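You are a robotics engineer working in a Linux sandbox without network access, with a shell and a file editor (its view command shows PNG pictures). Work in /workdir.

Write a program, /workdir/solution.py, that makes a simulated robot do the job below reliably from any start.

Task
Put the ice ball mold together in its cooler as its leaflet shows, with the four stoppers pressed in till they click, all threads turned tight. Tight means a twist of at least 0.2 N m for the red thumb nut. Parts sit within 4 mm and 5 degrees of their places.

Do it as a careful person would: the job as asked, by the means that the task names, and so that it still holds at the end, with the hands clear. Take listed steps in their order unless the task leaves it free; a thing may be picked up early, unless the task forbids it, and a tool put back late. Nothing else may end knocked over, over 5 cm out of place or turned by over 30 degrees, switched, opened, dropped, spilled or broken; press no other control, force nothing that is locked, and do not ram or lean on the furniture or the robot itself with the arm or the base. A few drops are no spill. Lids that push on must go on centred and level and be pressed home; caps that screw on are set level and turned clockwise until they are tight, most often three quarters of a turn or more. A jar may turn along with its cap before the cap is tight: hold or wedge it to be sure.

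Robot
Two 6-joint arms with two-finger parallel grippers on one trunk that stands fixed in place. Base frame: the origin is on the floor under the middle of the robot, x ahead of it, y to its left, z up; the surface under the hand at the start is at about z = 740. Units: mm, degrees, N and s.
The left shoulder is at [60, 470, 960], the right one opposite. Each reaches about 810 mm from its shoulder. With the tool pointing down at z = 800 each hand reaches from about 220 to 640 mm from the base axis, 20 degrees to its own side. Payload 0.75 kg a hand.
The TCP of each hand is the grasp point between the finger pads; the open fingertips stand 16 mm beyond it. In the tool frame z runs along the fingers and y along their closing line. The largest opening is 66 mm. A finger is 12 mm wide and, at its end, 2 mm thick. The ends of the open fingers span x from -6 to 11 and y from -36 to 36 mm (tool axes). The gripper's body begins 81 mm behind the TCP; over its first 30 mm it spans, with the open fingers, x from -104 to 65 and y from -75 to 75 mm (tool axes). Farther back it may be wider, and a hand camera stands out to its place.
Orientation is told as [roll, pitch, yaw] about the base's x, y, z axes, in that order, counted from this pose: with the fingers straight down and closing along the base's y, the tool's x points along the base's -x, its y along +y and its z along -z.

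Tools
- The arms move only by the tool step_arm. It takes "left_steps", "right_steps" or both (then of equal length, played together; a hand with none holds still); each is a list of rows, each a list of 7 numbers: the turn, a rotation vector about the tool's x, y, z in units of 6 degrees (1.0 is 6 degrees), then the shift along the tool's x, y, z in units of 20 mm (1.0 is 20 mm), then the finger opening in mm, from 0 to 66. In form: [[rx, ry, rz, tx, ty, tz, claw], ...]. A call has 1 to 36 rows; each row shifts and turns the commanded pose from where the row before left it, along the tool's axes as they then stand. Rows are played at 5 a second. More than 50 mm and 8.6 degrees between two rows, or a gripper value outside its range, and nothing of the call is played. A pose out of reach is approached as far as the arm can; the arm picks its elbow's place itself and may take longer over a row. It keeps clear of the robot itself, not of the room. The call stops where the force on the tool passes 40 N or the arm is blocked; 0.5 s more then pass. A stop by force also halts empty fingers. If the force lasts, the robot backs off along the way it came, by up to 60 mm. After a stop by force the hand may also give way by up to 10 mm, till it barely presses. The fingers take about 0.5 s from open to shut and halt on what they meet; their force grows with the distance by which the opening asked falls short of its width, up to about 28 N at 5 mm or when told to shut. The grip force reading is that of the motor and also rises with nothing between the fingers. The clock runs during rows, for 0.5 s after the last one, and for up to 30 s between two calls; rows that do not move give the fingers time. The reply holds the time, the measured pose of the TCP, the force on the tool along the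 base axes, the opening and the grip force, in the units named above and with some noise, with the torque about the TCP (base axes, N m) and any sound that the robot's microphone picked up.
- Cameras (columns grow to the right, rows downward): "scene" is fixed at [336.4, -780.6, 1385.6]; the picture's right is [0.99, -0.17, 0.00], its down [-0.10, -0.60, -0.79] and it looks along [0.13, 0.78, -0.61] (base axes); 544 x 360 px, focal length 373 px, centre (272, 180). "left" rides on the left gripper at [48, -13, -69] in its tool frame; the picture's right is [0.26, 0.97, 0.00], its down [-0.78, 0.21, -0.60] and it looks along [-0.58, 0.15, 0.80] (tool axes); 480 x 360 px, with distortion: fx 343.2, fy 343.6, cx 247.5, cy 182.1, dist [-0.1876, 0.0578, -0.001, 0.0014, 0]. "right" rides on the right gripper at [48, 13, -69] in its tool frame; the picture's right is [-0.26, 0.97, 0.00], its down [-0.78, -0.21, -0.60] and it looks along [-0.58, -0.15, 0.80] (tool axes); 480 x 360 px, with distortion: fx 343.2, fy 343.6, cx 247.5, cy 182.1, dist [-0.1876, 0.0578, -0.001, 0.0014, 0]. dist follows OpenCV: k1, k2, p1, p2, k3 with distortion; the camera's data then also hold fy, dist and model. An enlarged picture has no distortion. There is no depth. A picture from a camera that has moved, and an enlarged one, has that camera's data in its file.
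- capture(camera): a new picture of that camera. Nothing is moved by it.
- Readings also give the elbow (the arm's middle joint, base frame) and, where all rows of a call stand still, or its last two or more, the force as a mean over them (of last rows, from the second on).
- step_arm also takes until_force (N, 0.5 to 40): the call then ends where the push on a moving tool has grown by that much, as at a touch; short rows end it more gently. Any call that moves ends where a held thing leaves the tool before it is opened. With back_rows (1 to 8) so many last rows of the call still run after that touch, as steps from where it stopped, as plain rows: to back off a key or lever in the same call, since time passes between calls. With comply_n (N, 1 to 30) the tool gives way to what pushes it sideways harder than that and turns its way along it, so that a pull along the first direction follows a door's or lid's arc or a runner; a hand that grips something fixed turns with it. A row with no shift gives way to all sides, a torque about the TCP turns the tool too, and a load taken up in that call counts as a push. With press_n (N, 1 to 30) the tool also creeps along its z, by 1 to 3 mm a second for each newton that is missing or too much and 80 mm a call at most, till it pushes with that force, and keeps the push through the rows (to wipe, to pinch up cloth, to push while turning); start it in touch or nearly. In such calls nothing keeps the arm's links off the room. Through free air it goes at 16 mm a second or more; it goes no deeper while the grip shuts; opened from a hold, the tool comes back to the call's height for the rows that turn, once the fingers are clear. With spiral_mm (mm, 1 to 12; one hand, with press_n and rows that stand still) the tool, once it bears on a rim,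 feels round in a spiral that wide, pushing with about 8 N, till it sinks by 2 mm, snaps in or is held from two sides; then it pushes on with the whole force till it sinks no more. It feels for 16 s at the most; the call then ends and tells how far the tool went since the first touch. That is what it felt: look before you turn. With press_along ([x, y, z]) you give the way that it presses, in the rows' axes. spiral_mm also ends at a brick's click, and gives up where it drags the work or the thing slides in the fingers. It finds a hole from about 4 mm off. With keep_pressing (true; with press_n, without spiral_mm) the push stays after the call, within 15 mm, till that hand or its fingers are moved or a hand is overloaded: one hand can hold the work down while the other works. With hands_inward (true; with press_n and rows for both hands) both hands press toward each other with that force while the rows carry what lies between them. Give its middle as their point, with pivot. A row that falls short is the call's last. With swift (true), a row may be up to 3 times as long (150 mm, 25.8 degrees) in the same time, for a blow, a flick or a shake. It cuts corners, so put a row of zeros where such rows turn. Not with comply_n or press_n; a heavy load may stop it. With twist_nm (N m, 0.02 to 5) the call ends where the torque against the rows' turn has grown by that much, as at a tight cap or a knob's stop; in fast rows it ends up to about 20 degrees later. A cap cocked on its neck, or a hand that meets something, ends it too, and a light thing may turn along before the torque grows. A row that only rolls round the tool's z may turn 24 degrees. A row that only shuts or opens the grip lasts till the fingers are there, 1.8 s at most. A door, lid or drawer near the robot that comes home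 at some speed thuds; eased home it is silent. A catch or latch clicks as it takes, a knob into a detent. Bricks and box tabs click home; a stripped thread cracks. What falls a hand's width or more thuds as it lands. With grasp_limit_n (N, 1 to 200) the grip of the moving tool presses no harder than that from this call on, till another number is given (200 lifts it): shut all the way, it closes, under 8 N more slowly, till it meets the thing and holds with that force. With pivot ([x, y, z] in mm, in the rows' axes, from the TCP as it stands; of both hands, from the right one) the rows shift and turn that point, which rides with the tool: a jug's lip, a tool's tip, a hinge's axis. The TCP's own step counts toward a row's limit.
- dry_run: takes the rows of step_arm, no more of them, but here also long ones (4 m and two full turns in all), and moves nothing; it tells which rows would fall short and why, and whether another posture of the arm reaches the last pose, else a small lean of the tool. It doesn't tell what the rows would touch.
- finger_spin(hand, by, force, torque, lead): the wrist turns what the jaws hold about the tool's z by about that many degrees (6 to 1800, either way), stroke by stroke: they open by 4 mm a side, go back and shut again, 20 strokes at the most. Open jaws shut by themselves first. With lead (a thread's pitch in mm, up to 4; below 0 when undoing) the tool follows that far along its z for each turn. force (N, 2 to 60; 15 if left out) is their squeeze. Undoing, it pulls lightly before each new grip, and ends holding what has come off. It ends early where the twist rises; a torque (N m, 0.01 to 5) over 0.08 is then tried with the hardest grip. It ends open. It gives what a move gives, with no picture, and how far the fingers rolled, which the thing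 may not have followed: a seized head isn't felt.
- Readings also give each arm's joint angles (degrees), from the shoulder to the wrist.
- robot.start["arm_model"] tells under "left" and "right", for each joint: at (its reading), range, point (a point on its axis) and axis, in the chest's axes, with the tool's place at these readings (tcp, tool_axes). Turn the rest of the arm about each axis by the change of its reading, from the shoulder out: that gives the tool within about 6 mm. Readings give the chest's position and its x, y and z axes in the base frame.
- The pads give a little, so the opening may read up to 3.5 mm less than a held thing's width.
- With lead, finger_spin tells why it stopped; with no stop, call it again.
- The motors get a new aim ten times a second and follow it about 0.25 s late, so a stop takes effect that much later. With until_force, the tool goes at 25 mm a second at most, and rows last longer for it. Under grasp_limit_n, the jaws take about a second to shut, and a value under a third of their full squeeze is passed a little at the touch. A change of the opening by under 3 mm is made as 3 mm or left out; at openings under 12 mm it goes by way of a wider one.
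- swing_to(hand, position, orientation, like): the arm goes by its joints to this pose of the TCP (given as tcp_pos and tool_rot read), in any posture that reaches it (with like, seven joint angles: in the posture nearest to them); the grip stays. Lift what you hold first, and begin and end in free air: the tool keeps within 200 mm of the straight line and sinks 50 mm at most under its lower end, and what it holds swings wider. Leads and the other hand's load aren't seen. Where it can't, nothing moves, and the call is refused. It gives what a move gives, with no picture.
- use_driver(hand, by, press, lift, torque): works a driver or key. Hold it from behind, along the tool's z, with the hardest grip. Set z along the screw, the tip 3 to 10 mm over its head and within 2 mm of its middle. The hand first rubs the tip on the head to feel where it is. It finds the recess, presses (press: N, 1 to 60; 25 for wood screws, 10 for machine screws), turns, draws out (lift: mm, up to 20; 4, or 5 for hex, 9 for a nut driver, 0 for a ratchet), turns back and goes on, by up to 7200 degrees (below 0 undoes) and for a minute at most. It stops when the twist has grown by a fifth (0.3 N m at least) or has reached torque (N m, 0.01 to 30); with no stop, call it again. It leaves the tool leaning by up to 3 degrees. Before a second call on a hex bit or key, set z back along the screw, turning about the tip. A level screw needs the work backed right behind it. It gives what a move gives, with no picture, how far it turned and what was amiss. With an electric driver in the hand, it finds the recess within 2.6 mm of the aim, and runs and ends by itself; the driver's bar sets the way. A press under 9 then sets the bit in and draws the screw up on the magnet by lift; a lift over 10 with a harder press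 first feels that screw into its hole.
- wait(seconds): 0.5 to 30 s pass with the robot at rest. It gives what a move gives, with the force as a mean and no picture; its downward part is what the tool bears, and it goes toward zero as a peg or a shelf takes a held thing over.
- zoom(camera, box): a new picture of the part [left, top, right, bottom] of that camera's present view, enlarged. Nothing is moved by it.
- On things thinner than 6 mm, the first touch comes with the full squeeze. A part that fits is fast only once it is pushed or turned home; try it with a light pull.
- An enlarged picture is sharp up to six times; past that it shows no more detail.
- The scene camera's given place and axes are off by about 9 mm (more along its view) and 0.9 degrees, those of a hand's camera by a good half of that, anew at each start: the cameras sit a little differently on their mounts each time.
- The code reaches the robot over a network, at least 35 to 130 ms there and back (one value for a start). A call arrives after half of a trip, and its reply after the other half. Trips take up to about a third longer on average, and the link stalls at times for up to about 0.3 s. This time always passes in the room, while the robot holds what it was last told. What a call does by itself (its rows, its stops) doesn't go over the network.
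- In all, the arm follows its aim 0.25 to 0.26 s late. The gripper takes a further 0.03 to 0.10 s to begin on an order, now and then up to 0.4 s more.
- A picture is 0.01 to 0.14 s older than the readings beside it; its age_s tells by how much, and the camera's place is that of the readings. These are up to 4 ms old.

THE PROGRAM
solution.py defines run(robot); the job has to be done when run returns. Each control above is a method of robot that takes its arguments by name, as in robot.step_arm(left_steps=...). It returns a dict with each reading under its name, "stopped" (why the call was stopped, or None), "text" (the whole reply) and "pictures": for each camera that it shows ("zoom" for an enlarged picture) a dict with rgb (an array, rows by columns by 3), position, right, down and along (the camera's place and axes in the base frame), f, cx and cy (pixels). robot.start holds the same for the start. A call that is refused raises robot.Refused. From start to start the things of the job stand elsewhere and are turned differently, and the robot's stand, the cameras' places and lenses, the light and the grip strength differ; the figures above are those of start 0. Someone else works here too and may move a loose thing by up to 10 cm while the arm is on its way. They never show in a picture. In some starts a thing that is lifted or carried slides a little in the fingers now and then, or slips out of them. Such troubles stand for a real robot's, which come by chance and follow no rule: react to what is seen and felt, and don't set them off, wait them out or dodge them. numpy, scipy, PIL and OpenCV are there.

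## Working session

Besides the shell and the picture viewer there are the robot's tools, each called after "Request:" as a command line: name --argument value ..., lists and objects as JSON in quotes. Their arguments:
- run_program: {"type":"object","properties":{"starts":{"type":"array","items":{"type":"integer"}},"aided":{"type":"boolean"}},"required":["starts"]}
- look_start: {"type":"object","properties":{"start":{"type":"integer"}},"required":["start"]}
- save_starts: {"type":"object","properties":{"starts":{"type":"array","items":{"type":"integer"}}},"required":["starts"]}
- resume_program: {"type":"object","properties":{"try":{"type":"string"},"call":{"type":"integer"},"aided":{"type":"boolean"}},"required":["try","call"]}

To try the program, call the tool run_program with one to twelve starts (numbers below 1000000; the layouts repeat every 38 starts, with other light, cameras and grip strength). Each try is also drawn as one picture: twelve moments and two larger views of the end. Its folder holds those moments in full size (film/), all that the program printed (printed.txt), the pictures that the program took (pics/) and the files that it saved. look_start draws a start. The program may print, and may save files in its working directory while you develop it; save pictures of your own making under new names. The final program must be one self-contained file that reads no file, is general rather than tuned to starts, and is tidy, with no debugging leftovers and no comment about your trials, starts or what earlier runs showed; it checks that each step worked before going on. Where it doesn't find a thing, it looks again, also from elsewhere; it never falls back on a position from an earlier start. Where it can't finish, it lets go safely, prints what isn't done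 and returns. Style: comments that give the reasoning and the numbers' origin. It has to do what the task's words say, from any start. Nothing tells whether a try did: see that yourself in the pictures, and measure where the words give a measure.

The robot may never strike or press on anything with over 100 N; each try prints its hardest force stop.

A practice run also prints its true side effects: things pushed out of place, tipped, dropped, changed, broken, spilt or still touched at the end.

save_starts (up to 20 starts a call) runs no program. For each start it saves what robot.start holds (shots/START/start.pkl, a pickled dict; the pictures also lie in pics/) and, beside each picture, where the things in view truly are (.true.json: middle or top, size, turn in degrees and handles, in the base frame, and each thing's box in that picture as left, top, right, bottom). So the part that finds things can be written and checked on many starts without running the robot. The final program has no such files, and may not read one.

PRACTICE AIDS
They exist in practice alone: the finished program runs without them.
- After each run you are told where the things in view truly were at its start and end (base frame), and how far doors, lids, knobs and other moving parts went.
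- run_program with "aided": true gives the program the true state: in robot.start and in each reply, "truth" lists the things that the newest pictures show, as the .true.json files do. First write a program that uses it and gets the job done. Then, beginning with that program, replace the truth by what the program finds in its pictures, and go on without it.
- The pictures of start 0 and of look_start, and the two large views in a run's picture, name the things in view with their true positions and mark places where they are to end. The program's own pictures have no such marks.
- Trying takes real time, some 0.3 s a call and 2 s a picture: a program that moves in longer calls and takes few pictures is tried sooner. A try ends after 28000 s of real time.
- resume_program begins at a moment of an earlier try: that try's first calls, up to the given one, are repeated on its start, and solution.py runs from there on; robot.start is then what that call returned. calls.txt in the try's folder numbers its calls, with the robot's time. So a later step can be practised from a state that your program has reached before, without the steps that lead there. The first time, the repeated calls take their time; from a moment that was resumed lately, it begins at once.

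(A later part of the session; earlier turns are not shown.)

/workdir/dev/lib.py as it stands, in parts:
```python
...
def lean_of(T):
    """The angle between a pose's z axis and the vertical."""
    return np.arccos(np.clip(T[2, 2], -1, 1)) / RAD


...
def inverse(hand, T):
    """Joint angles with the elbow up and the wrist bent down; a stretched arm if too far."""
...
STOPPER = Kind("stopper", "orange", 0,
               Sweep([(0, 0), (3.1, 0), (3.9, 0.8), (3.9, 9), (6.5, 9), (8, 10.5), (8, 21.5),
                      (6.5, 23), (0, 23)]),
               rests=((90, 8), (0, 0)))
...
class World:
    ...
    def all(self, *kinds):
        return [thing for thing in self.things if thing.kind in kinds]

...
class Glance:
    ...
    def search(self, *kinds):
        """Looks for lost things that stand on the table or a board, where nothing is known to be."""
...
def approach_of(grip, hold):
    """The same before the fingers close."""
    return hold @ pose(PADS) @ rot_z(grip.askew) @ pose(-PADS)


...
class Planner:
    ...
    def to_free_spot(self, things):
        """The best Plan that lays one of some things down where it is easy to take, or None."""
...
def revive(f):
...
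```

```bash
cd /workdir/dev; cat > st.py <<'EOF'
# st.py RUN : per start, tries of each insert, the rest's miss, wrench strokes, final heights
import sys,glob,re,numpy as np
for d in sorted(glob.glob('/workdir/runs/%03d_start*'%int(sys.argv[1]))):
    out=[]; n=0; kind=''; W=[]; H=[]; press=False
    for l in open(d+'/log.txt'):
        if 'cpu ' in l: break
        if ' plan ' in l: n=0; kind=re.search(r'plan (.*?) (left|right)',l)[1].split()[-1][:3]
        if ' above ' in l: n+=1
        if ' rests ' in l:
            v=[float(x) for x in re.findall(r'-?\d+\.\d*',l.split('[')[1])]
            z=v[1]-{'nut':5.9,'sto':1.3,'hoo':3}.get(kind,0)
            if n>1 or v[0]>1.3 or abs(z)>1 or v[2]>2: out.append('%s@%s x%d %s'%(kind,l.split()[0],n,v))
        if 'wrench' in l: v=[float(x) for x in re.findall(r'-?\d+\.\d*',l.split('[')[1])]; W.append('%d:%.2f'%(len(v),max(v)))
        if 'pressing' in l: press=True
        if press and 'height' in l: H.append(re.findall(r'-?\d+\.\d*',l.split('[')[1])[1])
        if 'SETBACK' in l: out.append('!'+l.split()[0]+l.split('SETBACK')[1][:60].strip('\n'))
        if 'unsettled' in l: out.append('uns@'+l.split()[0])
    print(d.split('start')[1],'; '.join(out),'\n     W',' '.join(W),'| H',' '.join(H[1::2]))
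EOF
python3 st.py 34 | cut -c1-700; grep -c swing ../runs/034*/calls.txt
```

```text
114 !92 the right arm stopped: stopped in row 4 (right hand): the h; !109 the water pan isn't where it was; !118 the water pan isn't where it was; !127 the water pan isn't where it was; !136 the water pan isn't where it was; !145 the water pan isn't where it was; !180 the water pan doesn't sit in its place 
     W  | H 
116 car@156 x2 [0.54, 0.4, 0.49]; uns@947; hoo@1154 x2 [0.32, 3.33, 0.31] 
     W 13:0.09 13:0.12 13:0.07 6:0.51 13:0.12 13:0.11 6:0.50 6:0.40 | H 0.09 0.18 0.19 -0.02 0.5
117 uns@84; !84 the right hand doesn't get to its place; car@190 x3 [1.41, 0.31, 0.04]; !869 the stopper isn't where it was; !953 no hand can bring a stopper to its place; !959 no hand can bring a stopper to its place; !965 no hand can bring a stopper to its place; !971 no hand can bring a stopper to its place; !977 no hand can bring a stopper to its place; !983 no hand can bring a stopper to its place; !989 no hand can bring a stopper to its place 
     W 13:0.10 10:0.30 13:0.12 13:0.16 6:0.37 13:0.42 6:0.32 6:0.35 | H 
127 !97 the right arm stopped: stopped in row 9 (right hand): the h; !118 the right arm stopped: stopped in row 6 (right hand): the h; uns@234; uns@237; !238 the fingers didn't close on the cup; uns@259; !259 the left hand doesn't get to its place; uns@274; !274 the left hand doesn't get to its place; uns@289; !289 the left hand doesn't get to its place; uns@304; !304 the left hand doesn't get to its place; uns@397; !397 the left hand doesn't get to its place; uns@412; !412 the left hand doesn't get to its place; uns@427; uns@430; !430 the left hand doesn't get to its place; uns@445; !445 the left hand doesn't get to its place; uns@460; !460 the left hand doesn't get to its place; uns@475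; !
     W  | H 
131 cup@240 x1 [1.34, 0.04, 0.13]; dom@388 x1 [1.31, -0.08, 0.25]; uns@1002 
     W 13:0.11 13:0.21 6:0.45 13:0.12 13:0.10 6:0.34 13:0.33 13:0.28 6:0.38 13:0.49 6:0.41 6:0.36 | H 0.12 0.11 0.14 -0.03 0.78
142 car@158 x2 [0.53, 0.1, 0.12]; !227 the cup isn't where it was 
     W 13:0.09 13:0.15 6:0.49 13:0.10 7:0.38 7:0.43 6:0.35 6:0.50 | H 0.17 0.02 0.21 0.08 0.57
145 pan@132 x1 [1.79, -2.62, 0.88]; !132 the water pan doesn't sit in its place 
     W 13:0.14 13:0.12 13:0.12 13:0.11 6:0.56 6:0.47 | H -0.01 -0.17 -0.04 -0.02 0.42
8 pan@114 x1 [1.66, -0.08, 0.21]; car@155 x2 [0.86, 0.32, 0.07]; uns@899; uns@1012; !1012 the right hand doesn't get to its place; uns@1027; !1027 the right hand doesn't get to its place; uns@1042; !1042 the right hand doesn't get to its place; uns@1057; !1057 the right hand doesn't get to its place; uns@1072; !1072 the right hand doesn't get to its place; uns@1087; !1087 the right hand doesn't get to its place; uns@1102; !1102 the right hand doesn't get to its place 
     W 13:0.09 11:0.30 13:0.06 6:0.38 13:0.15 13:0.26 6:0.43 9:0.46 6:0.53 6:0.51 | H -0.06 -0.01 0.06 -0.11
../runs/034_start114/calls.txt:3
../runs/034_start116/calls.txt:2
../runs/034_start117/calls.txt:2
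../runs/034_start127/calls.txt:4
../runs/034_start131/calls.txt:3
../runs/034_start142/calls.txt:3
../runs/034_start145/calls.txt:2
../runs/034_start8/calls.txt:2
```

```bash
cd /workdir/dev; cat src/70_survey.py
```

```text
# ----------------------------------------------------------------------------
# Finding things.
# ----------------------------------------------------------------------------

# Points of the table, with y counted toward the arm's own side, and the hand's roll for each.
# The rolls differ widely because that tells the joints' errors from the camera's.
FIRST_VIEWS = (((480, 330), 0), ((480, 100), -70), ((420, 200), -150), ((560, 300), -60),
               ((500, -60), 0), ((440, 130), 80), ((480, 300), 150), ((560, 120), 40))
SEARCH_VIEWS = ((560, 350), (400, 350), (560, 150), (380, 120), (600, 520), (380, 540), (640, 0),
                (300, -20), (680, 300), (290, 300))

# The stoppers' wooden sockets, fixed on the small board: behind its middle, and to the left.
SOCKETS_AT = ((80, 111), (80, 69), (80, 27), (80, -15))


def attitudes(kind):
    """Turns, about 30 degrees apart, for the ways in which a thing may come to lie."""
    if kind.period:
        leans = [np.eye(4)] + [rot_z(way) @ rot_y(22) @ rot_z(-way) for way in range(0, 360, 60)]
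        return [lean @ rot_z(yaw) for lean in leans for yaw in range(0, kind.period, 15)]
    return [rot_z(way) @ rot_y(tilt) for tilt in range(0, 181, 30)
            for way in np.linspace(0, 360, int(11.5 * np.sin(tilt * RAD)) + 1, endpoint=False)]


class Survey:
    """Looks over the table with the hands' cameras."""

    def __init__(self, world, arms):
        self.world, self.arms = world, arms

    def first_look(self):
        """Learns the arms' errors and where the parts are."""
        world, shots = self.world, []
        for arm in sorted(self.arms, key=lambda one: -SIDE[one.hand] * one.pose[1, 3]):
            arm.park()
        for distance in (390, 440, 360):
            for arm in self.arms:
                for (x, y), roll in FIRST_VIEWS:
                    s = SIDE[arm.hand]
                    if arm.view((x, s * y, TABLE), distance, roll=s * roll):
                        shots.append((arm.hand, arm.picture(), dict(world.joints)))
                arm.park()
            joints = dict(world.joints)
            # One early mismatch can spoil all that follows; another order then mends that.
            agreed = any(self._digest(shots[k:] + shots[:k]) > 0.85 for k in (1, 9, 4, 12))
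            for hand, q in joints.items():
                world.note(hand, q)
            if agreed:
                return
            world.forget()
        raise Setback("the kit isn't to be made out")

    def _digest(self, shots):
        """Builds the world anew from pictures; returns how well they agree with it (0 to 1)."""
        world, glances, outcomes = self.world, [], {hand: [] for hand in SIDE}
        world.forget()
        for hand in SIDE:
            world.find_fingers(hand, [picture for which, picture, _ in shots if which == hand])
        for hand, picture, joints in shots:
            world.joints = dict(joints)
            glances.append(Glance(world, hand, picture))
        # Parts that have twins come second, once the arms are known well enough to tell them apart.
        for kinds in (LARGE_PARTS, MOLD_HALVES):
            for glance in glances:
                glance.recall()
                outcomes[glance.hand] += [glance.track(thing) for thing in world.all(*kinds)
                                          if thing.pose is not None]
                glance.search(*kinds)
        for thing in world.all(PAN, CARRIER):
            self._tell_way_round(thing, glances)
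        if sum(thing.lost for thing in world.all(*LARGE_PARTS, *MOLD_HALVES)) > 1:
            return 0.0
        self._furnish(glances)
        return min(found.count(True) / (found.count(True) + found.count(False) + 1)
                   for found in outcomes.values())

    def _tell_way_round(self, thing, glances):
        """Only a faint tab or thin rods tell a square part's x from its y, so all pictures vote."""
        if thing.lost:
            return
        poses, votes = (thing.pose, thing.pose @ rot_z(90)), np.zeros(2)
        for glance, k in product(glances, (0, 1)):
            glance.recall()
            thing.pose = poses[k]
            votes[k] += max(glance.sight(thing)[0].merit(), 0)
        thing.pose = poses[votes.argmax()]

    def _furnish(self, glances):
        """Adds the boards under the parts and what stands about, and levels the frame by them."""
        world = self.world
        for glance in glances:
            glance.recall()
        for board, kinds in zip(world.all(*BOARDS), (MOLD_HALVES, LARGE_PARTS[1:])):
            parts = [thing for thing in world.all(*kinds) if not thing.lost]
            near = np.mean([thing.pose[:3, 3] for thing in parts], axis=0)
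            near[0] += 40 * (board.kind is SMALL_BOARD)   # its third row lies behind these two
            world.put(board, likely_board(glances, board.kind, near), np.zeros(6))
        for socket, at in zip(world.all(SOCKET), SOCKETS_AT):
            world.put(socket, world.all(SMALL_BOARD)[0].pose @ rot_z(-90) @ pose((*at, BOARD)),
                      (2, 2, 0.7, 0.3, 0.3, 1))
        for thing in world.all(*PARTS):
            if not thing.lost:
                grounds = set(world.ground(apply(thing.pose, thing.shape.point)))
                if len(grounds) == 1 and abs(thing.pose[2, 3] - min(grounds)) < 4:
                    T = pose((*thing.pose[:2, 3], min(grounds)), UP * heading(thing.pose[:, 0]))
                    world.assume(thing, T, (99, 99, 0.4, 0.3, 0.3, 99))
        outlines = np.vstack([apply(thing.pose, thing.shape.point) for thing in world.known()
                              if not thing.lost])
        (nearest, world.right_end, _), (world.rear, world.left_end, _) = outlines.min(0) - 15, outlines.max(0) + 15
        world.front = likely_front(glances, nearest + 25)

    def close_ups(self, kind, point):
        """Yields enlarged pictures of a point from two sides, by the nearer hand."""
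        arm = min(self.arms, key=lambda one: norm(SHOULDER[one.hand] - point))
        arm.other.give_way(point)
        arm.opening, roll = WIDE_OPEN, np.clip(arm.joints[5], -70, 70)
        for roll in (roll, roll - np.copysign(110, roll)):
            if arm.view(point, 170 + 1.8 * kind.shape.reach, slant=25, roll=roll):
                yield arm.look(point, 40 + 3 * kind.shape.reach)

    def locate(self, thing, point):
        """Looks for a thing near a point, lying in any way; tells whether it is there."""
        world, kind = self.world, thing.kind
        glances = list(self.close_ups(kind, point))
        if len(glances) == 2 and thing.lost:
            self._locate(thing, point, glances)
        return not thing.lost

    def _locate(self, thing, point, glances):
        world, kind, before = self.world, thing.kind, self.world.save()
        doubt, best = (15, 15, 12, 12, 12, 12), (0, before)
        for first, second in (glances, glances[::-1]):
            world.restore(before)
            first.recall()
            seed = min(first.strays(kind), key=lambda one: norm(one - point), default=point)
            coloured = 0 < norm(seed - point) < 20 + kind.radius
            within = 5 + kind.radius / 3 + 15 * (not coloured)
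            guesses = [pose(seed if coloured else point) @ turn @ pose(-UP * np.mean(kind.levels))
                       for turn in attitudes(kind)]

            def merit(T):
                world.put(thing, T, doubt)
                return first.sight(thing, within)[0].merit()

            # One picture leaves the distance open, and confuses a pose with its mirror image.
            for T in sorted(guesses, key=merit)[-6:]:
                world.restore(before)
                world.put(thing, T, doubt)
                for glance in (first, second):
                    glance.recall()
                    glance.accept(thing, glance.sight(thing, within if glance is first else np.inf))
                fits = []
                for glance in glances:
                    glance.recall()
                    fits.append(glance.sight(thing)[0])
                total = sum(max(fit.merit(), 0) for fit in fits)
                say('      try', world.where(thing)[:3, 3], round(lean_of(thing.pose)), round(total), [(round(f.share, 2), round(f.support, 2), round(f.fill, 2), round(f.surprise)) for f in fits]) if total > best[0] else None
                if (total > best[0] and sum(fit.share for fit in fits) > 0.7
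                        and all(fit.convincing or fit.share < 0.2 for fit in fits)):
                    best = (total, world.save())
        world.restore(best[1])
        say('   locate', thing, point, 'not there' if thing.lost else (world.middle(thing), round(lean_of(thing.pose))))

    def scan(self, arm, kinds, tried):
        """Looks for lost things from where the arm is, then closely at each patch of their colour."""
        world, glance = self.world, arm.look()
        glance.search(*(kind for kind in kinds if kind not in SMALL_PARTS))
        for kind, point in [(kind, point) for kind in kinds if world.missing(kind, UP)
                            for point in glance.strays(kind)[:KIT[kind] + 1]]:
            known = [world.middle(thing) for thing in world.all(kind) if not thing.lost]
            again = sum(other is kind and norm(place - point) < 15 for other, place in tried)
            if world.missing(kind, point) and again < 2 and all(norm(place - point) > 10 for place in known):
                tried.append((kind, point))
                self.locate(world.missing(kind, point), point)

    def find(self, kinds, near):
        """Looks from one place after another, beginning near a point, until none of these is lost."""
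        views = [(arm, np.array([x, SIDE[arm.hand] * y, TABLE]), roll)
                 for roll in (0, 90) for arm in self.arms for x, y in SEARCH_VIEWS]
        arm, tried = min(self.arms, key=lambda one: norm(SHOULDER[one.hand] - near)), []
        for arm, point, roll in ([(arm, near, roll) for roll in (None, 70, -70)]
                                 + sorted(views, key=lambda view: norm(view[1] - near) + 2 * view[2])):
            if not any(self.world.missing(kind, near) for kind in kinds):
                return
            arm.other.give_way(point)
            arm.opening = WIDE_OPEN
            if arm.view(point, 300 + max(kind.radius for kind in kinds if self.world.missing(kind, near)), roll=roll):
                self.scan(arm, kinds, tried)
```

```bash
cd /workdir/dev; export OMP_NUM_THREADS=1 OPENBLAS_NUM_THREADS=1; python3 dry.py 3 | cut -c1-200; cat > t22.py <<'EOF'
from lib import *
job,k=revive(sys.argv[1]); w=job.world
t=[t for t in w.all(STOPPER) if not t.seated]; p=job.planner.to_free_spot(t); print(p.cost,p.grip,lean_of(p.start@p.hold),inverse('left',p.start@approach_of(p.grip,p.hold)))
EOF
python3 t22.py ../runs/034_start117/ck/0953.pkl; df -h /workdir | tail -1; du -sh ../runs
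```

```text
3 coo^0R @381,-42(+3) nut3 sto4 sto10 sto^9 sto8 sto^10 sto8 |  | 4 25s
12.395208336594322 Grip(height=11.5, depth=3, width=23, opening=32, pitch=5, force=200, give=0, endwise=-90, askew=0) 132.01019534562167 [-45.17  66.55  47.9   53.95  43.64 -82.3 ]
/dev/vda        252G  4.0G   78G   5% /
2.4G	../runs
```

Request:
run_program --starts '[155,165,164,177,175,188,159,171,156,167,178,173]'

```text
start 155: the program ran to its end; ended at 1560 s after 1098 calls; force stops 1, the hardest at 40 N; side effects: none; picture: runs/035_start155/film.png
truly, at the start (base frame, mm): mold cooler middle [582.0, -66.0, 768.0], turned -91.0 degrees; water pan middle [434.0, -266.0, 763.0], turned -90.0 degrees; mold carrier middle [598.0, -267.0, 789.0], turned -90.0 degrees; blue mold cup middle [425.0, 290.0, 766.0], turned -90.0 degrees; white mold dome middle [505.0, 290.0, 770.0], turned -90.0 degrees; blue mold cup middle [425.0, 223.0, 766.0], turned -90.0 degrees; white mold dome middle [505.0, 223.0, 770.0], turned -90.0 degrees; blue mold cup middle [425.0, 156.0, 766.0], turned -90.0 degrees; white mold dome middle [505.0, 156.0, 770.0], turned -90.0 degrees; blue mold cup middle [425.0, 89.0, 766.0], turned -90.0 degrees; white mold dome middle [505.0, 89.0, 770.0], turned -90.0 degrees; clamp plate middle [378.0, -440.0, 761.0], turned -65.0 degrees; cooler hood middle [585.0, -457.0, 808.0], turned -90.0 degrees; orange stopper middle [570.0, 370.0, 748.0], turned -72.0 degrees; orange stopper middle [557.0, 259.0, 756.0], turned -100.0 degrees; orange stopper middle [623.0, 76.0, 756.0], turned 148.0 degrees
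truly, at the end (base frame, mm): mold cooler middle [370.0, -39.0, 768.0], turned -90.0 degrees; blue mold cup middle [405.0, -6.0, 799.0], turned -124.0 degrees; white mold dome middle [405.0, -6.0, 832.0], turned -113.0 degrees; blue mold cup middle [335.0, -74.0, 799.0], turned 131.0 degrees; white mold dome middle [337.0, -6.0, 832.0], turned 91.0 degrees; blue mold cup middle [404.0, -74.0, 799.0], turned 90.0 degrees; white mold dome middle [336.0, -74.0, 832.0], turned -110.0 degrees; blue mold cup middle [337.0, -6.0, 799.0], turned -49.0 degrees; white mold dome middle [404.0, -74.0, 832.0], turned -95.0 degrees; cooler hood middle [370.0, -40.0, 848.0], turned 90.0 degrees; orange stopper middle [336.0, -74.0, 858.0], turned 28.0 degrees; orange stopper middle [404.0, -74.0, 857.0], turned -170.0 degrees; orange stopper middle [337.0, -6.0, 858.0], turned 33.0 degrees; orange stopper middle [405.0, -6.0, 857.0], turned 71.0 degrees; red thumb nut middle [371.0, 21.0, 854.0], turned 93.0 degrees; red thumb nut middle [369.0, -101.0, 854.0], turned 81.0 degrees
DONE

start 165: the program ran to its end; ended at 1523 s after 1090 calls; force stops 1, the hardest at 40 N; side effects: none; picture: runs/035_start165/film.png
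truly, at the start (base frame, mm): mold cooler middle [629.0, 83.0, 768.0], turned 12.0 degrees; water pan middle [479.0, -120.0, 763.0], turned -89.0 degrees; mold carrier middle [643.0, -117.0, 789.0], turned -89.0 degrees; blue mold cup middle [475.0, 440.0, 766.0], turned -90.0 degrees; white mold dome middle [555.0, 440.0, 770.0], turned -90.0 degrees; blue mold cup middle [475.0, 373.0, 766.0], turned -90.0 degrees; white mold dome middle [555.0, 373.0, 770.0], turned -90.0 degrees; blue mold cup middle [475.0, 306.0, 766.0], turned -90.0 degrees; white mold dome middle [555.0, 306.0, 770.0], turned -90.0 degrees; blue mold cup middle [475.0, 239.0, 766.0], turned -90.0 degrees; white mold dome middle [555.0, 239.0, 770.0], turned -90.0 degrees; clamp plate middle [441.0, -298.0, 761.0], turned -169.0 degrees; cooler hood middle [617.0, -291.0, 808.0], turned -89.0 degrees; orange stopper middle [603.0, 513.0, 748.0], turned -51.0 degrees; orange stopper middle [608.0, 240.0, 756.0], turned 68.0 degrees; orange stopper middle [635.0, 368.0, 761.0], turned -90.0 degrees
truly, at the end (base frame, mm): mold cooler middle [410.0, 79.0, 768.0], turned 3.0 degrees; blue mold cup middle [374.0, 110.0, 799.0], turned 78.0 degrees; white mold dome middle [375.0, 110.0, 832.0], turned -60.0 degrees; blue mold cup middle [378.0, 43.0, 799.0], turned -32.0 degrees; white mold dome middle [446.0, 46.0, 832.0], turned 30.0 degrees; blue mold cup middle [442.0, 114.0, 799.0], turned -162.0 degrees; white mold dome middle [378.0, 43.0, 832.0], turned -75.0 degrees; blue mold cup middle [446.0, 46.0, 799.0], turned 60.0 degrees; white mold dome middle [441.0, 114.0, 832.0], turned -26.0 degrees; cooler hood middle [410.0, 79.0, 848.0], turned -87.0 degrees; orange stopper middle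 [442.0, 114.0, 857.0], turned -72.0 degrees; orange stopper middle [375.0, 110.0, 857.0], turned -140.0 degrees; orange stopper middle [446.0, 46.0, 857.0], turned -118.0 degrees; orange stopper middle [378.0, 43.0, 857.0], turned -118.0 degrees; red thumb nut middle [408.0, 139.0, 854.0], turned 167.0 degrees; red thumb nut middle [413.0, 17.0, 854.0], turned -115.0 degrees
DONE

start 164: the program ran to its end; ended at 1493 s after 1058 calls; force stops 0; side effects: none; picture: runs/035_start164/film.png
truly, at the start (base frame, mm): mold cooler middle [469.0, 77.0, 768.0], turned -87.0 degrees; water pan middle [405.0, -115.0, 763.0], turned -89.0 degrees; mold carrier middle [569.0, -111.0, 789.0], turned -89.0 degrees; blue mold cup middle [418.0, 440.0, 766.0], turned -92.0 degrees; white mold dome middle [498.0, 437.0, 770.0], turned -92.0 degrees; blue mold cup middle [416.0, 373.0, 766.0], turned -92.0 degrees; white mold dome middle [496.0, 370.0, 770.0], turned -92.0 degrees; blue mold cup middle [414.0, 306.0, 766.0], turned -92.0 degrees; white mold dome middle [494.0, 303.0, 770.0], turned -92.0 degrees; blue mold cup middle [412.0, 239.0, 766.0], turned -92.0 degrees; white mold dome middle [492.0, 236.0, 770.0], turned -92.0 degrees; clamp plate middle [390.0, -306.0, 761.0], turned -89.0 degrees; cooler hood middle [562.0, -301.0, 808.0], turned -89.0 degrees; orange stopper middle [556.0, 455.0, 756.0], turned 147.0 degrees; orange stopper middle [568.0, 427.0, 756.0], turned -81.0 degrees; orange stopper middle [545.0, 373.0, 756.0], turned 164.0 degrees
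truly, at the end (base frame, mm): mold cooler middle [385.0, 92.0, 768.0], turned -88.0 degrees; blue mold cup middle [419.0, 59.0, 799.0], turned 146.0 degrees; white mold dome middle [352.0, 58.0, 832.0], turned -160.0 degrees; blue mold cup middle [352.0, 57.0, 799.0], turned -34.0 degrees; white mold dome middle [419.0, 59.0, 832.0], turned -163.0 degrees; blue mold cup middle [419.0, 127.0, 799.0], turned -103.0 degrees; white mold dome middle [351.0, 126.0, 832.0], turned -14.0 degrees; blue mold cup middle [351.0, 126.0, 799.0], turned 52.0 degrees; white mold dome middle [419.0, 127.0, 832.0], turned 101.0 degrees; cooler hood middle [385.0, 91.0, 848.0], turned -88.0 degrees; orange stopper middle [352.0, 58.0, 858.0], turned 43.0 degrees; orange stopper middle [419.0, 127.0, 857.0], turned 40.0 degrees; orange stopper middle [419.0, 59.0, 858.0], turned 35.0 degrees; orange stopper middle [351.0, 126.0, 858.0], turned 5.0 degrees; red thumb nut middle [384.0, 153.0, 854.0], turned -153.0 degrees; red thumb nut middle [386.0, 31.0, 854.0], turned -44.0 degrees
DONE

start 177: the program ran to its end; ended at 470 s after 245 calls; force stops 4, the hardest at 46 N; side effects: mo pan is still touched; picture: runs/035_start177/film.png
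truly, at the start (base frame, mm): mold cooler middle [452.0, 125.0, 768.0], turned -100.0 degrees; water pan middle [431.0, -70.0, 763.0], turned -90.0 degrees; mold carrier middle [595.0, -70.0, 789.0], turned -90.0 degrees; blue mold cup middle [406.0, 482.0, 766.0], turned -85.0 degrees; white mold dome middle [485.0, 489.0, 770.0], turned -85.0 degrees; blue mold cup middle [411.0, 416.0, 766.0], turned -85.0 degrees; white mold dome middle [491.0, 422.0, 770.0], turned -85.0 degrees; blue mold cup middle [417.0, 349.0, 766.0], turned -85.0 degrees; white mold dome middle [496.0, 356.0, 770.0], turned -85.0 degrees; blue mold cup middle [422.0, 282.0, 766.0], turned -85.0 degrees; white mold dome middle [502.0, 289.0, 770.0], turned -85.0 degrees; clamp plate middle [372.0, -252.0, 761.0], turned 87.0 degrees; cooler hood middle [584.0, -260.0, 808.0], turned -90.0 degrees; orange stopper middle [531.0, 572.0, 748.0], turned -43.0 degrees; orange stopper middle [590.0, 371.0, 756.0], turned -31.0 degrees; orange stopper middle [554.0, 408.0, 756.0], turned -132.0 degrees
truly, at the end (base frame, mm): mold cooler middle [380.0, 110.0, 768.0], turned -88.0 degrees; water pan middle [380.0, 106.0, 787.0], turned 92.0 degrees; mold carrier middle [595.0, -70.0, 789.0], turned -90.0 degrees; blue mold cup middle [406.0, 482.0, 766.0], turned -85.0 degrees; white mold dome middle [485.0, 489.0, 770.0], turned -85.0 degrees; blue mold cup middle [411.0, 416.0, 766.0], turned -85.0 degrees; white mold dome middle [491.0, 422.0, 770.0], turned -85.0 degrees; blue mold cup middle [417.0, 349.0, 766.0], turned -85.0 degrees; white mold dome middle [496.0, 356.0, 770.0], turned -85.0 degrees; blue mold cup middle [422.0, 282.0, 766.0], turned -85.0 degrees; white mold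 dome middle [502.0, 289.0, 770.0], turned -85.0 degrees; clamp plate middle [372.0, -252.0, 761.0], turned 87.0 degrees; cooler hood middle [584.0, -260.0, 808.0], turned -90.0 degrees; orange stopper middle [531.0, 572.0, 748.0], turned -43.0 degrees; orange stopper middle [590.0, 371.0, 756.0], turned -31.0 degrees; orange stopper middle [554.0, 408.0, 756.0], turned -132.0 degrees
Setback('the left arm stopped: stopped in row 6 (left hand): the force on the tool passed its limit at 45 N (the readings are from after the stop); the commanded pose is now the measured one') setting a water pan in its place

start 175: the program ran to its end; ended at 1496 s after 1089 calls; force stops 1, the hardest at 40 N; side effects: none; picture: runs/035_start175/film.png
truly, at the start (base frame, mm): mold cooler middle [526.0, 31.0, 768.0], turned 167.0 degrees; water pan middle [423.0, -175.0, 763.0], turned -90.0 degrees; mold carrier middle [587.0, -175.0, 789.0], turned -90.0 degrees; blue mold cup middle [425.0, 390.0, 766.0], turned -90.0 degrees; white mold dome middle [505.0, 390.0, 770.0], turned -90.0 degrees; blue mold cup middle [425.0, 323.0, 766.0], turned -90.0 degrees; white mold dome middle [505.0, 323.0, 770.0], turned -90.0 degrees; blue mold cup middle [425.0, 256.0, 766.0], turned -90.0 degrees; white mold dome middle [505.0, 256.0, 770.0], turned -90.0 degrees; blue mold cup middle [425.0, 189.0, 766.0], turned -90.0 degrees; white mold dome middle [505.0, 189.0, 770.0], turned -90.0 degrees; clamp plate middle [403.0, -365.0, 761.0], turned -90.0 degrees; cooler hood middle [575.0, -365.0, 808.0], turned -90.0 degrees; orange stopper middle [583.0, 421.0, 756.0], turned 75.0 degrees; orange stopper middle [585.0, 360.0, 761.0], turned -90.0 degrees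; orange stopper middle [593.0, 297.0, 756.0], turned 143.0 degrees
truly, at the end (base frame, mm): mold cooler middle [386.0, 19.0, 768.0], turned 180.0 degrees; blue mold cup middle [419.0, 52.0, 799.0], turned -104.0 degrees; white mold dome middle [352.0, -16.0, 832.0], turned -133.0 degrees; blue mold cup middle [351.0, 53.0, 799.0], turned 73.0 degrees; white mold dome middle [351.0, 53.0, 832.0], turned -142.0 degrees; blue mold cup middle [352.0, -16.0, 799.0], turned 132.0 degrees; white mold dome middle [419.0, 53.0, 832.0], turned -132.0 degrees; blue mold cup middle [419.0, -16.0, 799.0], turned 48.0 degrees; white mold dome middle [419.0, -15.0, 832.0], turned -123.0 degrees; cooler hood middle [386.0, 19.0, 848.0], turned -90.0 degrees; orange stopper middle [419.0, 53.0, 857.0], turned 49.0 degrees; orange stopper middle [420.0, -15.0, 857.0], turned -69.0 degrees; orange stopper middle [351.0, 53.0, 858.0], turned -93.0 degrees; orange stopper middle [352.0, -15.0, 858.0], turned -54.0 degrees; red thumb nut middle [385.0, 80.0, 854.0], turned -153.0 degrees; red thumb nut middle [385.0, -42.0, 854.0], turned 91.0 degrees
DONE

start 188: the program ran to its end; ended at 1463 s after 1037 calls; force stops 1, the hardest at 41 N; side effects: none; picture: runs/035_start188/film.png
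truly, at the start (base frame, mm): mold cooler middle [508.0, -36.0, 768.0], turned 88.0 degrees; water pan middle [384.0, -227.0, 763.0], turned -172.0 degrees; mold carrier middle [587.0, -225.0, 789.0], turned -90.0 degrees; blue mold cup middle [425.0, 340.0, 766.0], turned -90.0 degrees; white mold dome middle [505.0, 340.0, 770.0], turned -90.0 degrees; blue mold cup middle [425.0, 273.0, 766.0], turned -90.0 degrees; white mold dome middle [505.0, 273.0, 770.0], turned -90.0 degrees; blue mold cup middle [425.0, 206.0, 766.0], turned -90.0 degrees; white mold dome middle [505.0, 206.0, 770.0], turned -90.0 degrees; blue mold cup middle [425.0, 139.0, 766.0], turned -90.0 degrees; white mold dome middle [505.0, 139.0, 770.0], turned -90.0 degrees; clamp plate middle [403.0, -415.0, 761.0], turned -90.0 degrees; cooler hood middle [575.0, -415.0, 808.0], turned -90.0 degrees; orange stopper middle [602.0, 384.0, 748.0], turned -1.0 degrees; orange stopper middle [585.0, 310.0, 761.0], turned -90.0 degrees; orange stopper middle [585.0, 268.0, 761.0], turned -90.0 degrees
truly, at the end (base frame, mm): mold cooler middle [388.0, -1.0, 768.0], turned 88.0 degrees; blue mold cup middle [355.0, 34.0, 799.0], turned 72.0 degrees; white mold dome middle [419.0, -38.0, 832.0], turned 22.0 degrees; blue mold cup middle [423.0, 31.0, 799.0], turned -107.0 degrees; white mold dome middle [352.0, -34.0, 832.0], turned -118.0 degrees; blue mold cup middle [419.0, -38.0, 799.0], turned 70.0 degrees; white mold dome middle [423.0, 31.0, 832.0], turned 11.0 degrees; blue mold cup middle [352.0, -34.0, 799.0], turned -50.0 degrees; white mold dome middle [356.0, 34.0, 832.0], turned 122.0 degrees; cooler hood middle [388.0, 0.0, 848.0], turned -2.0 degrees; orange stopper middle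 [356.0, 34.0, 857.0], turned 31.0 degrees; orange stopper middle [352.0, -34.0, 857.0], turned -133.0 degrees; orange stopper middle [423.0, 31.0, 857.0], turned -116.0 degrees; orange stopper middle [419.0, -38.0, 858.0], turned -123.0 degrees; red thumb nut middle [390.0, 60.0, 854.0], turned 23.0 degrees; red thumb nut middle [384.0, -62.0, 854.0], turned 110.0 degrees
DONE

start 159: the program ran to its end; ended at 1671 s after 1134 calls; force stops 0; side effects: none; picture: runs/035_start159/film.png
truly, at the start (base frame, mm): mold cooler middle [531.0, 29.0, 768.0], turned 170.0 degrees; water pan middle [382.0, -170.0, 763.0], turned -90.0 degrees; mold carrier middle [546.0, -170.0, 789.0], turned -90.0 degrees; blue mold cup middle [369.0, 389.0, 766.0], turned -93.0 degrees; white mold dome middle [449.0, 385.0, 770.0], turned -93.0 degrees; blue mold cup middle [366.0, 322.0, 766.0], turned -93.0 degrees; white mold dome middle [446.0, 318.0, 770.0], turned -93.0 degrees; blue mold cup middle [371.0, 235.0, 766.0], turned 173.0 degrees; white mold dome middle [443.0, 251.0, 770.0], turned -93.0 degrees; blue mold cup middle [349.0, 144.0, 763.0], turned -45.0 degrees; white mold dome middle [440.0, 184.0, 770.0], turned -93.0 degrees; clamp plate middle [361.0, -360.0, 761.0], turned -90.0 degrees; cooler hood middle [533.0, -360.0, 808.0], turned -90.0 degrees; orange stopper middle [575.0, 426.0, 748.0], turned -162.0 degrees; orange stopper middle [528.0, 352.0, 761.0], turned -93.0 degrees; orange stopper middle [511.0, 302.0, 756.0], turned -87.0 degrees
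truly, at the end (base frame, mm): mold cooler middle [340.0, 14.0, 768.0], turned -180.0 degrees; water pan middle [341.0, 15.0, 765.0], turned -90.0 degrees; mold carrier middle [340.0, 14.0, 821.0], turned -91.0 degrees; blue mold cup middle [374.0, 47.0, 799.0], turned -20.0 degrees; white mold dome middle [305.0, -20.0, 832.0], turned -50.0 degrees; blue mold cup middle [305.0, -20.0, 799.0], turned -150.0 degrees; white mold dome middle [373.0, 47.0, 832.0], turned -175.0 degrees; blue mold cup middle [374.0, -19.0, 799.0], turned -75.0 degrees; white mold dome middle [306.0, 49.0, 832.0], turned 117.0 degrees; blue mold cup middle [306.0, 49.0, 799.0], turned 19.0 degrees; white mold dome middle [373.0, -19.0, 832.0], turned 31.0 degrees; cooler hood middle [340.0, 14.0, 848.0], turned -180.0 degrees; orange stopper middle [373.0, 47.0, 857.0], turned 11.0 degrees; orange stopper middle [373.0, -19.0, 857.0], turned 70.0 degrees; orange stopper middle [306.0, 49.0, 857.0], turned -8.0 degrees; orange stopper middle [305.0, -20.0, 858.0], turned 42.0 degrees
DONE

start 171: the program ran to its end; ended at 1591 s after 1113 calls; force stops 1, the hardest at 45 N; side effects: none; picture: runs/035_start171/film.png
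truly, at the start (base frame, mm): mold cooler middle [407.0, 33.0, 768.0], turned 168.0 degrees; water pan middle [343.0, -181.0, 763.0], turned -77.0 degrees; mold carrier middle [546.0, -165.0, 789.0], turned -90.0 degrees; blue mold cup middle [375.0, 390.0, 766.0], turned -90.0 degrees; white mold dome middle [455.0, 390.0, 770.0], turned -90.0 degrees; blue mold cup middle [375.0, 323.0, 766.0], turned -90.0 degrees; white mold dome middle [455.0, 323.0, 770.0], turned -90.0 degrees; blue mold cup middle [375.0, 256.0, 766.0], turned -90.0 degrees; white mold dome middle [455.0, 256.0, 770.0], turned -90.0 degrees; blue mold cup middle [375.0, 189.0, 766.0], turned -90.0 degrees; white mold dome middle [455.0, 189.0, 770.0], turned -90.0 degrees; clamp plate middle [363.0, -356.0, 761.0], turned -90.0 degrees; cooler hood middle [535.0, -355.0, 808.0], turned -90.0 degrees; orange stopper middle [518.0, 417.0, 756.0], turned -156.0 degrees; orange stopper middle [506.0, 367.0, 756.0], turned -157.0 degrees; orange stopper middle [536.0, 297.0, 756.0], turned -129.0 degrees
truly, at the end (base frame, mm): mold cooler middle [331.0, 24.0, 768.0], turned 179.0 degrees; blue mold cup middle [298.0, 59.0, 799.0], turned 56.0 degrees; white mold dome middle [364.0, -12.0, 832.0], turned -50.0 degrees; blue mold cup middle [367.0, 57.0, 799.0], turned -45.0 degrees; white mold dome middle [367.0, 58.0, 832.0], turned 42.0 degrees; blue mold cup middle [364.0, -11.0, 799.0], turned -60.0 degrees; white mold dome middle [298.0, 60.0, 832.0], turned -103.0 degrees; white mold dome middle [296.0, -9.0, 832.0], turned 70.0 degrees; cooler hood middle [330.0, 23.0, 848.0], turned 179.0 degrees; orange stopper middle [366.0, 58.0, 858.0], turned 14.0 degrees; orange stopper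 middle [296.0, -9.0, 857.0], turned 36.0 degrees; orange stopper middle [298.0, 60.0, 857.0], turned 2.0 degrees; red thumb nut middle [332.0, 85.0, 854.0], turned -78.0 degrees; folded green t-shirt middle [439.0, -629.0, 769.0], turned -89.0 degrees; folded green t-shirt middle [456.0, -624.0, 749.0], turned -91.0 degrees; mold board middle [454.0, 287.0, 749.0], turned -89.0 degrees
DONE

start 156: the program ran to its end; ended at 1618 s after 1076 calls; force stops 0; side effects: none; picture: runs/035_start156/film.png
truly, at the start (base frame, mm): mold cooler middle [527.0, 16.0, 768.0], turned -89.0 degrees; water pan middle [475.0, -173.0, 763.0], turned -90.0 degrees; mold carrier middle [639.0, -172.0, 789.0], turned -90.0 degrees; blue mold cup middle [452.0, 375.0, 766.0], turned -88.0 degrees; white mold dome middle [532.0, 378.0, 770.0], turned -88.0 degrees; blue mold cup middle [454.0, 308.0, 766.0], turned -88.0 degrees; white mold dome middle [534.0, 311.0, 770.0], turned -88.0 degrees; blue mold cup middle [457.0, 241.0, 766.0], turned -88.0 degrees; white mold dome middle [537.0, 244.0, 770.0], turned -88.0 degrees; blue mold cup middle [460.0, 174.0, 766.0], turned -88.0 degrees; white mold dome middle [540.0, 177.0, 770.0], turned -88.0 degrees; clamp plate middle [456.0, -363.0, 761.0], turned -90.0 degrees; cooler hood middle [628.0, -362.0, 808.0], turned -90.0 degrees; orange stopper middle [637.0, 445.0, 748.0], turned 91.0 degrees; orange stopper middle [613.0, 352.0, 761.0], turned -88.0 degrees; orange stopper middle [583.0, 335.0, 756.0], turned 107.0 degrees
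truly, at the end (base frame, mm): mold cooler middle [430.0, 22.0, 768.0], turned -87.0 degrees; blue mold cup middle [396.0, 55.0, 799.0], turned 78.0 degrees; white mold dome middle [467.0, -9.0, 832.0], turned 85.0 degrees; blue mold cup middle [465.0, 57.0, 799.0], turned 133.0 degrees; white mold dome middle [395.0, 55.0, 832.0], turned 96.0 degrees; blue mold cup middle [466.0, -9.0, 799.0], turned 78.0 degrees; white mold dome middle [465.0, 57.0, 832.0], turned -109.0 degrees; blue mold cup middle [398.0, -12.0, 799.0], turned -59.0 degrees; white mold dome middle [398.0, -11.0, 832.0], turned -115.0 degrees; cooler hood middle [429.0, 22.0, 848.0], turned -87.0 degrees; orange stopper middle [395.0, 55.0, 858.0], turned 66.0 degrees; orange stopper middle [398.0, -11.0, 858.0], turned -126.0 degrees; orange stopper middle [465.0, 57.0, 858.0], turned 73.0 degrees; orange stopper middle [467.0, -9.0, 858.0], turned -128.0 degrees; red thumb nut middle [429.0, 84.0, 854.0], turned 176.0 degrees; red thumb nut middle [433.0, -38.0, 854.0], turned -162.0 degrees
DONE

start 167: the program ran to its end; ended at 1674 s after 1181 calls; force stops 0; side effects: none; picture: runs/035_start167/film.png
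truly, at the start (base frame, mm): mold cooler middle [557.0, -72.0, 768.0], turned -91.0 degrees; water pan middle [378.0, -285.0, 763.0], turned 171.0 degrees; mold carrier middle [551.0, -252.0, 789.0], turned -179.0 degrees; blue mold cup middle [425.0, 290.0, 766.0], turned -90.0 degrees; white mold dome middle [505.0, 290.0, 770.0], turned -90.0 degrees; blue mold cup middle [425.0, 223.0, 766.0], turned -90.0 degrees; white mold dome middle [505.0, 223.0, 770.0], turned -90.0 degrees; blue mold cup middle [425.0, 156.0, 766.0], turned -90.0 degrees; white mold dome middle [505.0, 156.0, 770.0], turned -90.0 degrees; blue mold cup middle [396.0, 69.0, 766.0], turned -30.0 degrees; white mold dome middle [505.0, 89.0, 770.0], turned -90.0 degrees; clamp plate middle [403.0, -465.0, 761.0], turned -90.0 degrees; cooler hood middle [575.0, -465.0, 808.0], turned -90.0 degrees; orange stopper middle [567.0, 326.0, 756.0], turned -136.0 degrees; orange stopper middle [585.0, 260.0, 761.0], turned -90.0 degrees; orange stopper middle [585.0, 218.0, 761.0], turned -90.0 degrees
truly, at the end (base frame, mm): mold cooler middle [378.0, -45.0, 768.0], turned -90.0 degrees; blue mold cup middle [413.0, -10.0, 799.0], turned 59.0 degrees; white mold dome middle [411.0, -79.0, 832.0], turned 6.0 degrees; blue mold cup middle [344.0, -79.0, 799.0], turned 119.0 degrees; white mold dome middle [413.0, -10.0, 832.0], turned -124.0 degrees; blue mold cup middle [412.0, -79.0, 799.0], turned 103.0 degrees; white mold dome middle [343.0, -12.0, 832.0], turned -108.0 degrees; blue mold cup middle [344.0, -12.0, 799.0], turned -163.0 degrees; white mold dome middle [344.0, -79.0, 832.0], turned -116.0 degrees; cooler hood middle [379.0, -44.0, 848.0], turned 180.0 degrees; orange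 stopper middle [413.0, -10.0, 857.0], turned 67.0 degrees; orange stopper middle [411.0, -79.0, 857.0], turned -97.0 degrees; orange stopper middle [344.0, -79.0, 857.0], turned -134.0 degrees; orange stopper middle [343.0, -12.0, 857.0], turned 38.0 degrees; red thumb nut middle [378.0, 16.0, 854.0], turned 93.0 degrees; red thumb nut middle [378.0, -106.0, 854.0], turned 36.0 degrees
DONE

start 178: the program ran to its end; ended at 1369 s after 971 calls; force stops 0; side effects: none; picture: runs/035_start178/film.png
truly, at the start (base frame, mm): mold cooler middle [552.0, 118.0, 768.0], turned 176.0 degrees; water pan middle [423.0, -75.0, 763.0], turned -90.0 degrees; mold carrier middle [587.0, -75.0, 789.0], turned -90.0 degrees; blue mold cup middle [425.0, 490.0, 766.0], turned -90.0 degrees; white mold dome middle [505.0, 490.0, 770.0], turned -90.0 degrees; blue mold cup middle [425.0, 423.0, 766.0], turned -90.0 degrees; white mold dome middle [505.0, 423.0, 770.0], turned -90.0 degrees; blue mold cup middle [425.0, 356.0, 766.0], turned -90.0 degrees; white mold dome middle [505.0, 356.0, 770.0], turned -90.0 degrees; blue mold cup middle [404.0, 273.0, 766.0], turned 107.0 degrees; white mold dome middle [505.0, 289.0, 770.0], turned -90.0 degrees; clamp plate middle [394.0, -240.0, 761.0], turned -178.0 degrees; cooler hood middle [575.0, -265.0, 808.0], turned -90.0 degrees; orange stopper middle [585.0, 502.0, 761.0], turned -90.0 degrees; orange stopper middle [585.0, 460.0, 761.0], turned -90.0 degrees; orange stopper middle [585.0, 418.0, 761.0], turned -90.0 degrees
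truly, at the end (base frame, mm): mold cooler middle [386.0, 111.0, 768.0], turned -179.0 degrees; blue mold cup middle [351.0, 78.0, 799.0], turned -144.0 degrees; white mold dome middle [420.0, 146.0, 832.0], turned -163.0 degrees; blue mold cup middle [420.0, 78.0, 799.0], turned 148.0 degrees; white mold dome middle [351.0, 79.0, 832.0], turned -152.0 degrees; blue mold cup middle [352.0, 145.0, 799.0], turned 75.0 degrees; white mold dome middle [352.0, 146.0, 832.0], turned 2.0 degrees; blue mold cup middle [420.0, 145.0, 799.0], turned -79.0 degrees; white mold dome middle [420.0, 78.0, 832.0], turned -50.0 degrees; cooler hood middle [386.0, 111.0, 848.0], turned 1.0 degrees; orange stopper middle [351.0, 79.0, 857.0], turned -88.0 degrees; orange stopper middle [352.0, 146.0, 857.0], turned 28.0 degrees; orange stopper middle [420.0, 146.0, 858.0], turned -174.0 degrees; orange stopper middle [420.0, 78.0, 858.0], turned 63.0 degrees; red thumb nut middle [385.0, 173.0, 854.0], turned -117.0 degrees; red thumb nut middle [386.0, 51.0, 854.0], turned -4.0 degrees
DONE

start 173: the program ran to its end; ended at 1462 s after 1023 calls; force stops 0; side effects: none; picture: runs/035_start173/film.png
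truly, at the start (base frame, mm): mold cooler middle [441.0, -13.0, 768.0], turned -91.0 degrees; water pan middle [346.0, -212.0, 763.0], turned -89.0 degrees; mold carrier middle [510.0, -208.0, 789.0], turned -89.0 degrees; blue mold cup middle [377.0, 342.0, 766.0], turned -91.0 degrees; white mold dome middle [457.0, 340.0, 770.0], turned -91.0 degrees; blue mold cup middle [376.0, 275.0, 766.0], turned -91.0 degrees; white mold dome middle [456.0, 273.0, 770.0], turned -91.0 degrees; blue mold cup middle [375.0, 208.0, 766.0], turned -91.0 degrees; white mold dome middle [455.0, 206.0, 770.0], turned -91.0 degrees; blue mold cup middle [373.0, 141.0, 766.0], turned -91.0 degrees; white mold dome middle [453.0, 139.0, 770.0], turned -91.0 degrees; clamp plate middle [330.0, -402.0, 761.0], turned -89.0 degrees; cooler hood middle [502.0, -398.0, 808.0], turned -89.0 degrees; orange stopper middle [575.0, 365.0, 756.0], turned 135.0 degrees; orange stopper middle [537.0, 308.0, 761.0], turned -91.0 degrees; orange stopper middle [511.0, 261.0, 756.0], turned -109.0 degrees
truly, at the end (base frame, mm): mold cooler middle [339.0, 3.0, 768.0], turned -93.0 degrees; blue mold cup middle [306.0, 40.0, 799.0], turned 71.0 degrees; white mold dome middle [303.0, -29.0, 832.0], turned -124.0 degrees; blue mold cup middle [303.0, -29.0, 799.0], turned 142.0 degrees; white mold dome middle [305.0, 40.0, 832.0], turned 86.0 degrees; blue mold cup middle [374.0, 35.0, 799.0], turned -114.0 degrees; white mold dome middle [374.0, 35.0, 832.0], turned 105.0 degrees; blue mold cup middle [371.0, -33.0, 799.0], turned -114.0 degrees; white mold dome middle [371.0, -33.0, 832.0], turned -107.0 degrees; cooler hood middle [338.0, 4.0, 848.0], turned 87.0 degrees; orange stopper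 middle [374.0, 36.0, 857.0], turned 30.0 degrees; orange stopper middle [371.0, -32.0, 857.0], turned -80.0 degrees; orange stopper middle [305.0, 40.0, 858.0], turned 15.0 degrees; orange stopper middle [303.0, -29.0, 858.0], turned 38.0 degrees; red thumb nut middle [342.0, 64.0, 854.0], turned 156.0 degrees; red thumb nut middle [335.0, -58.0, 854.0], turned -121.0 degrees
DONE
```

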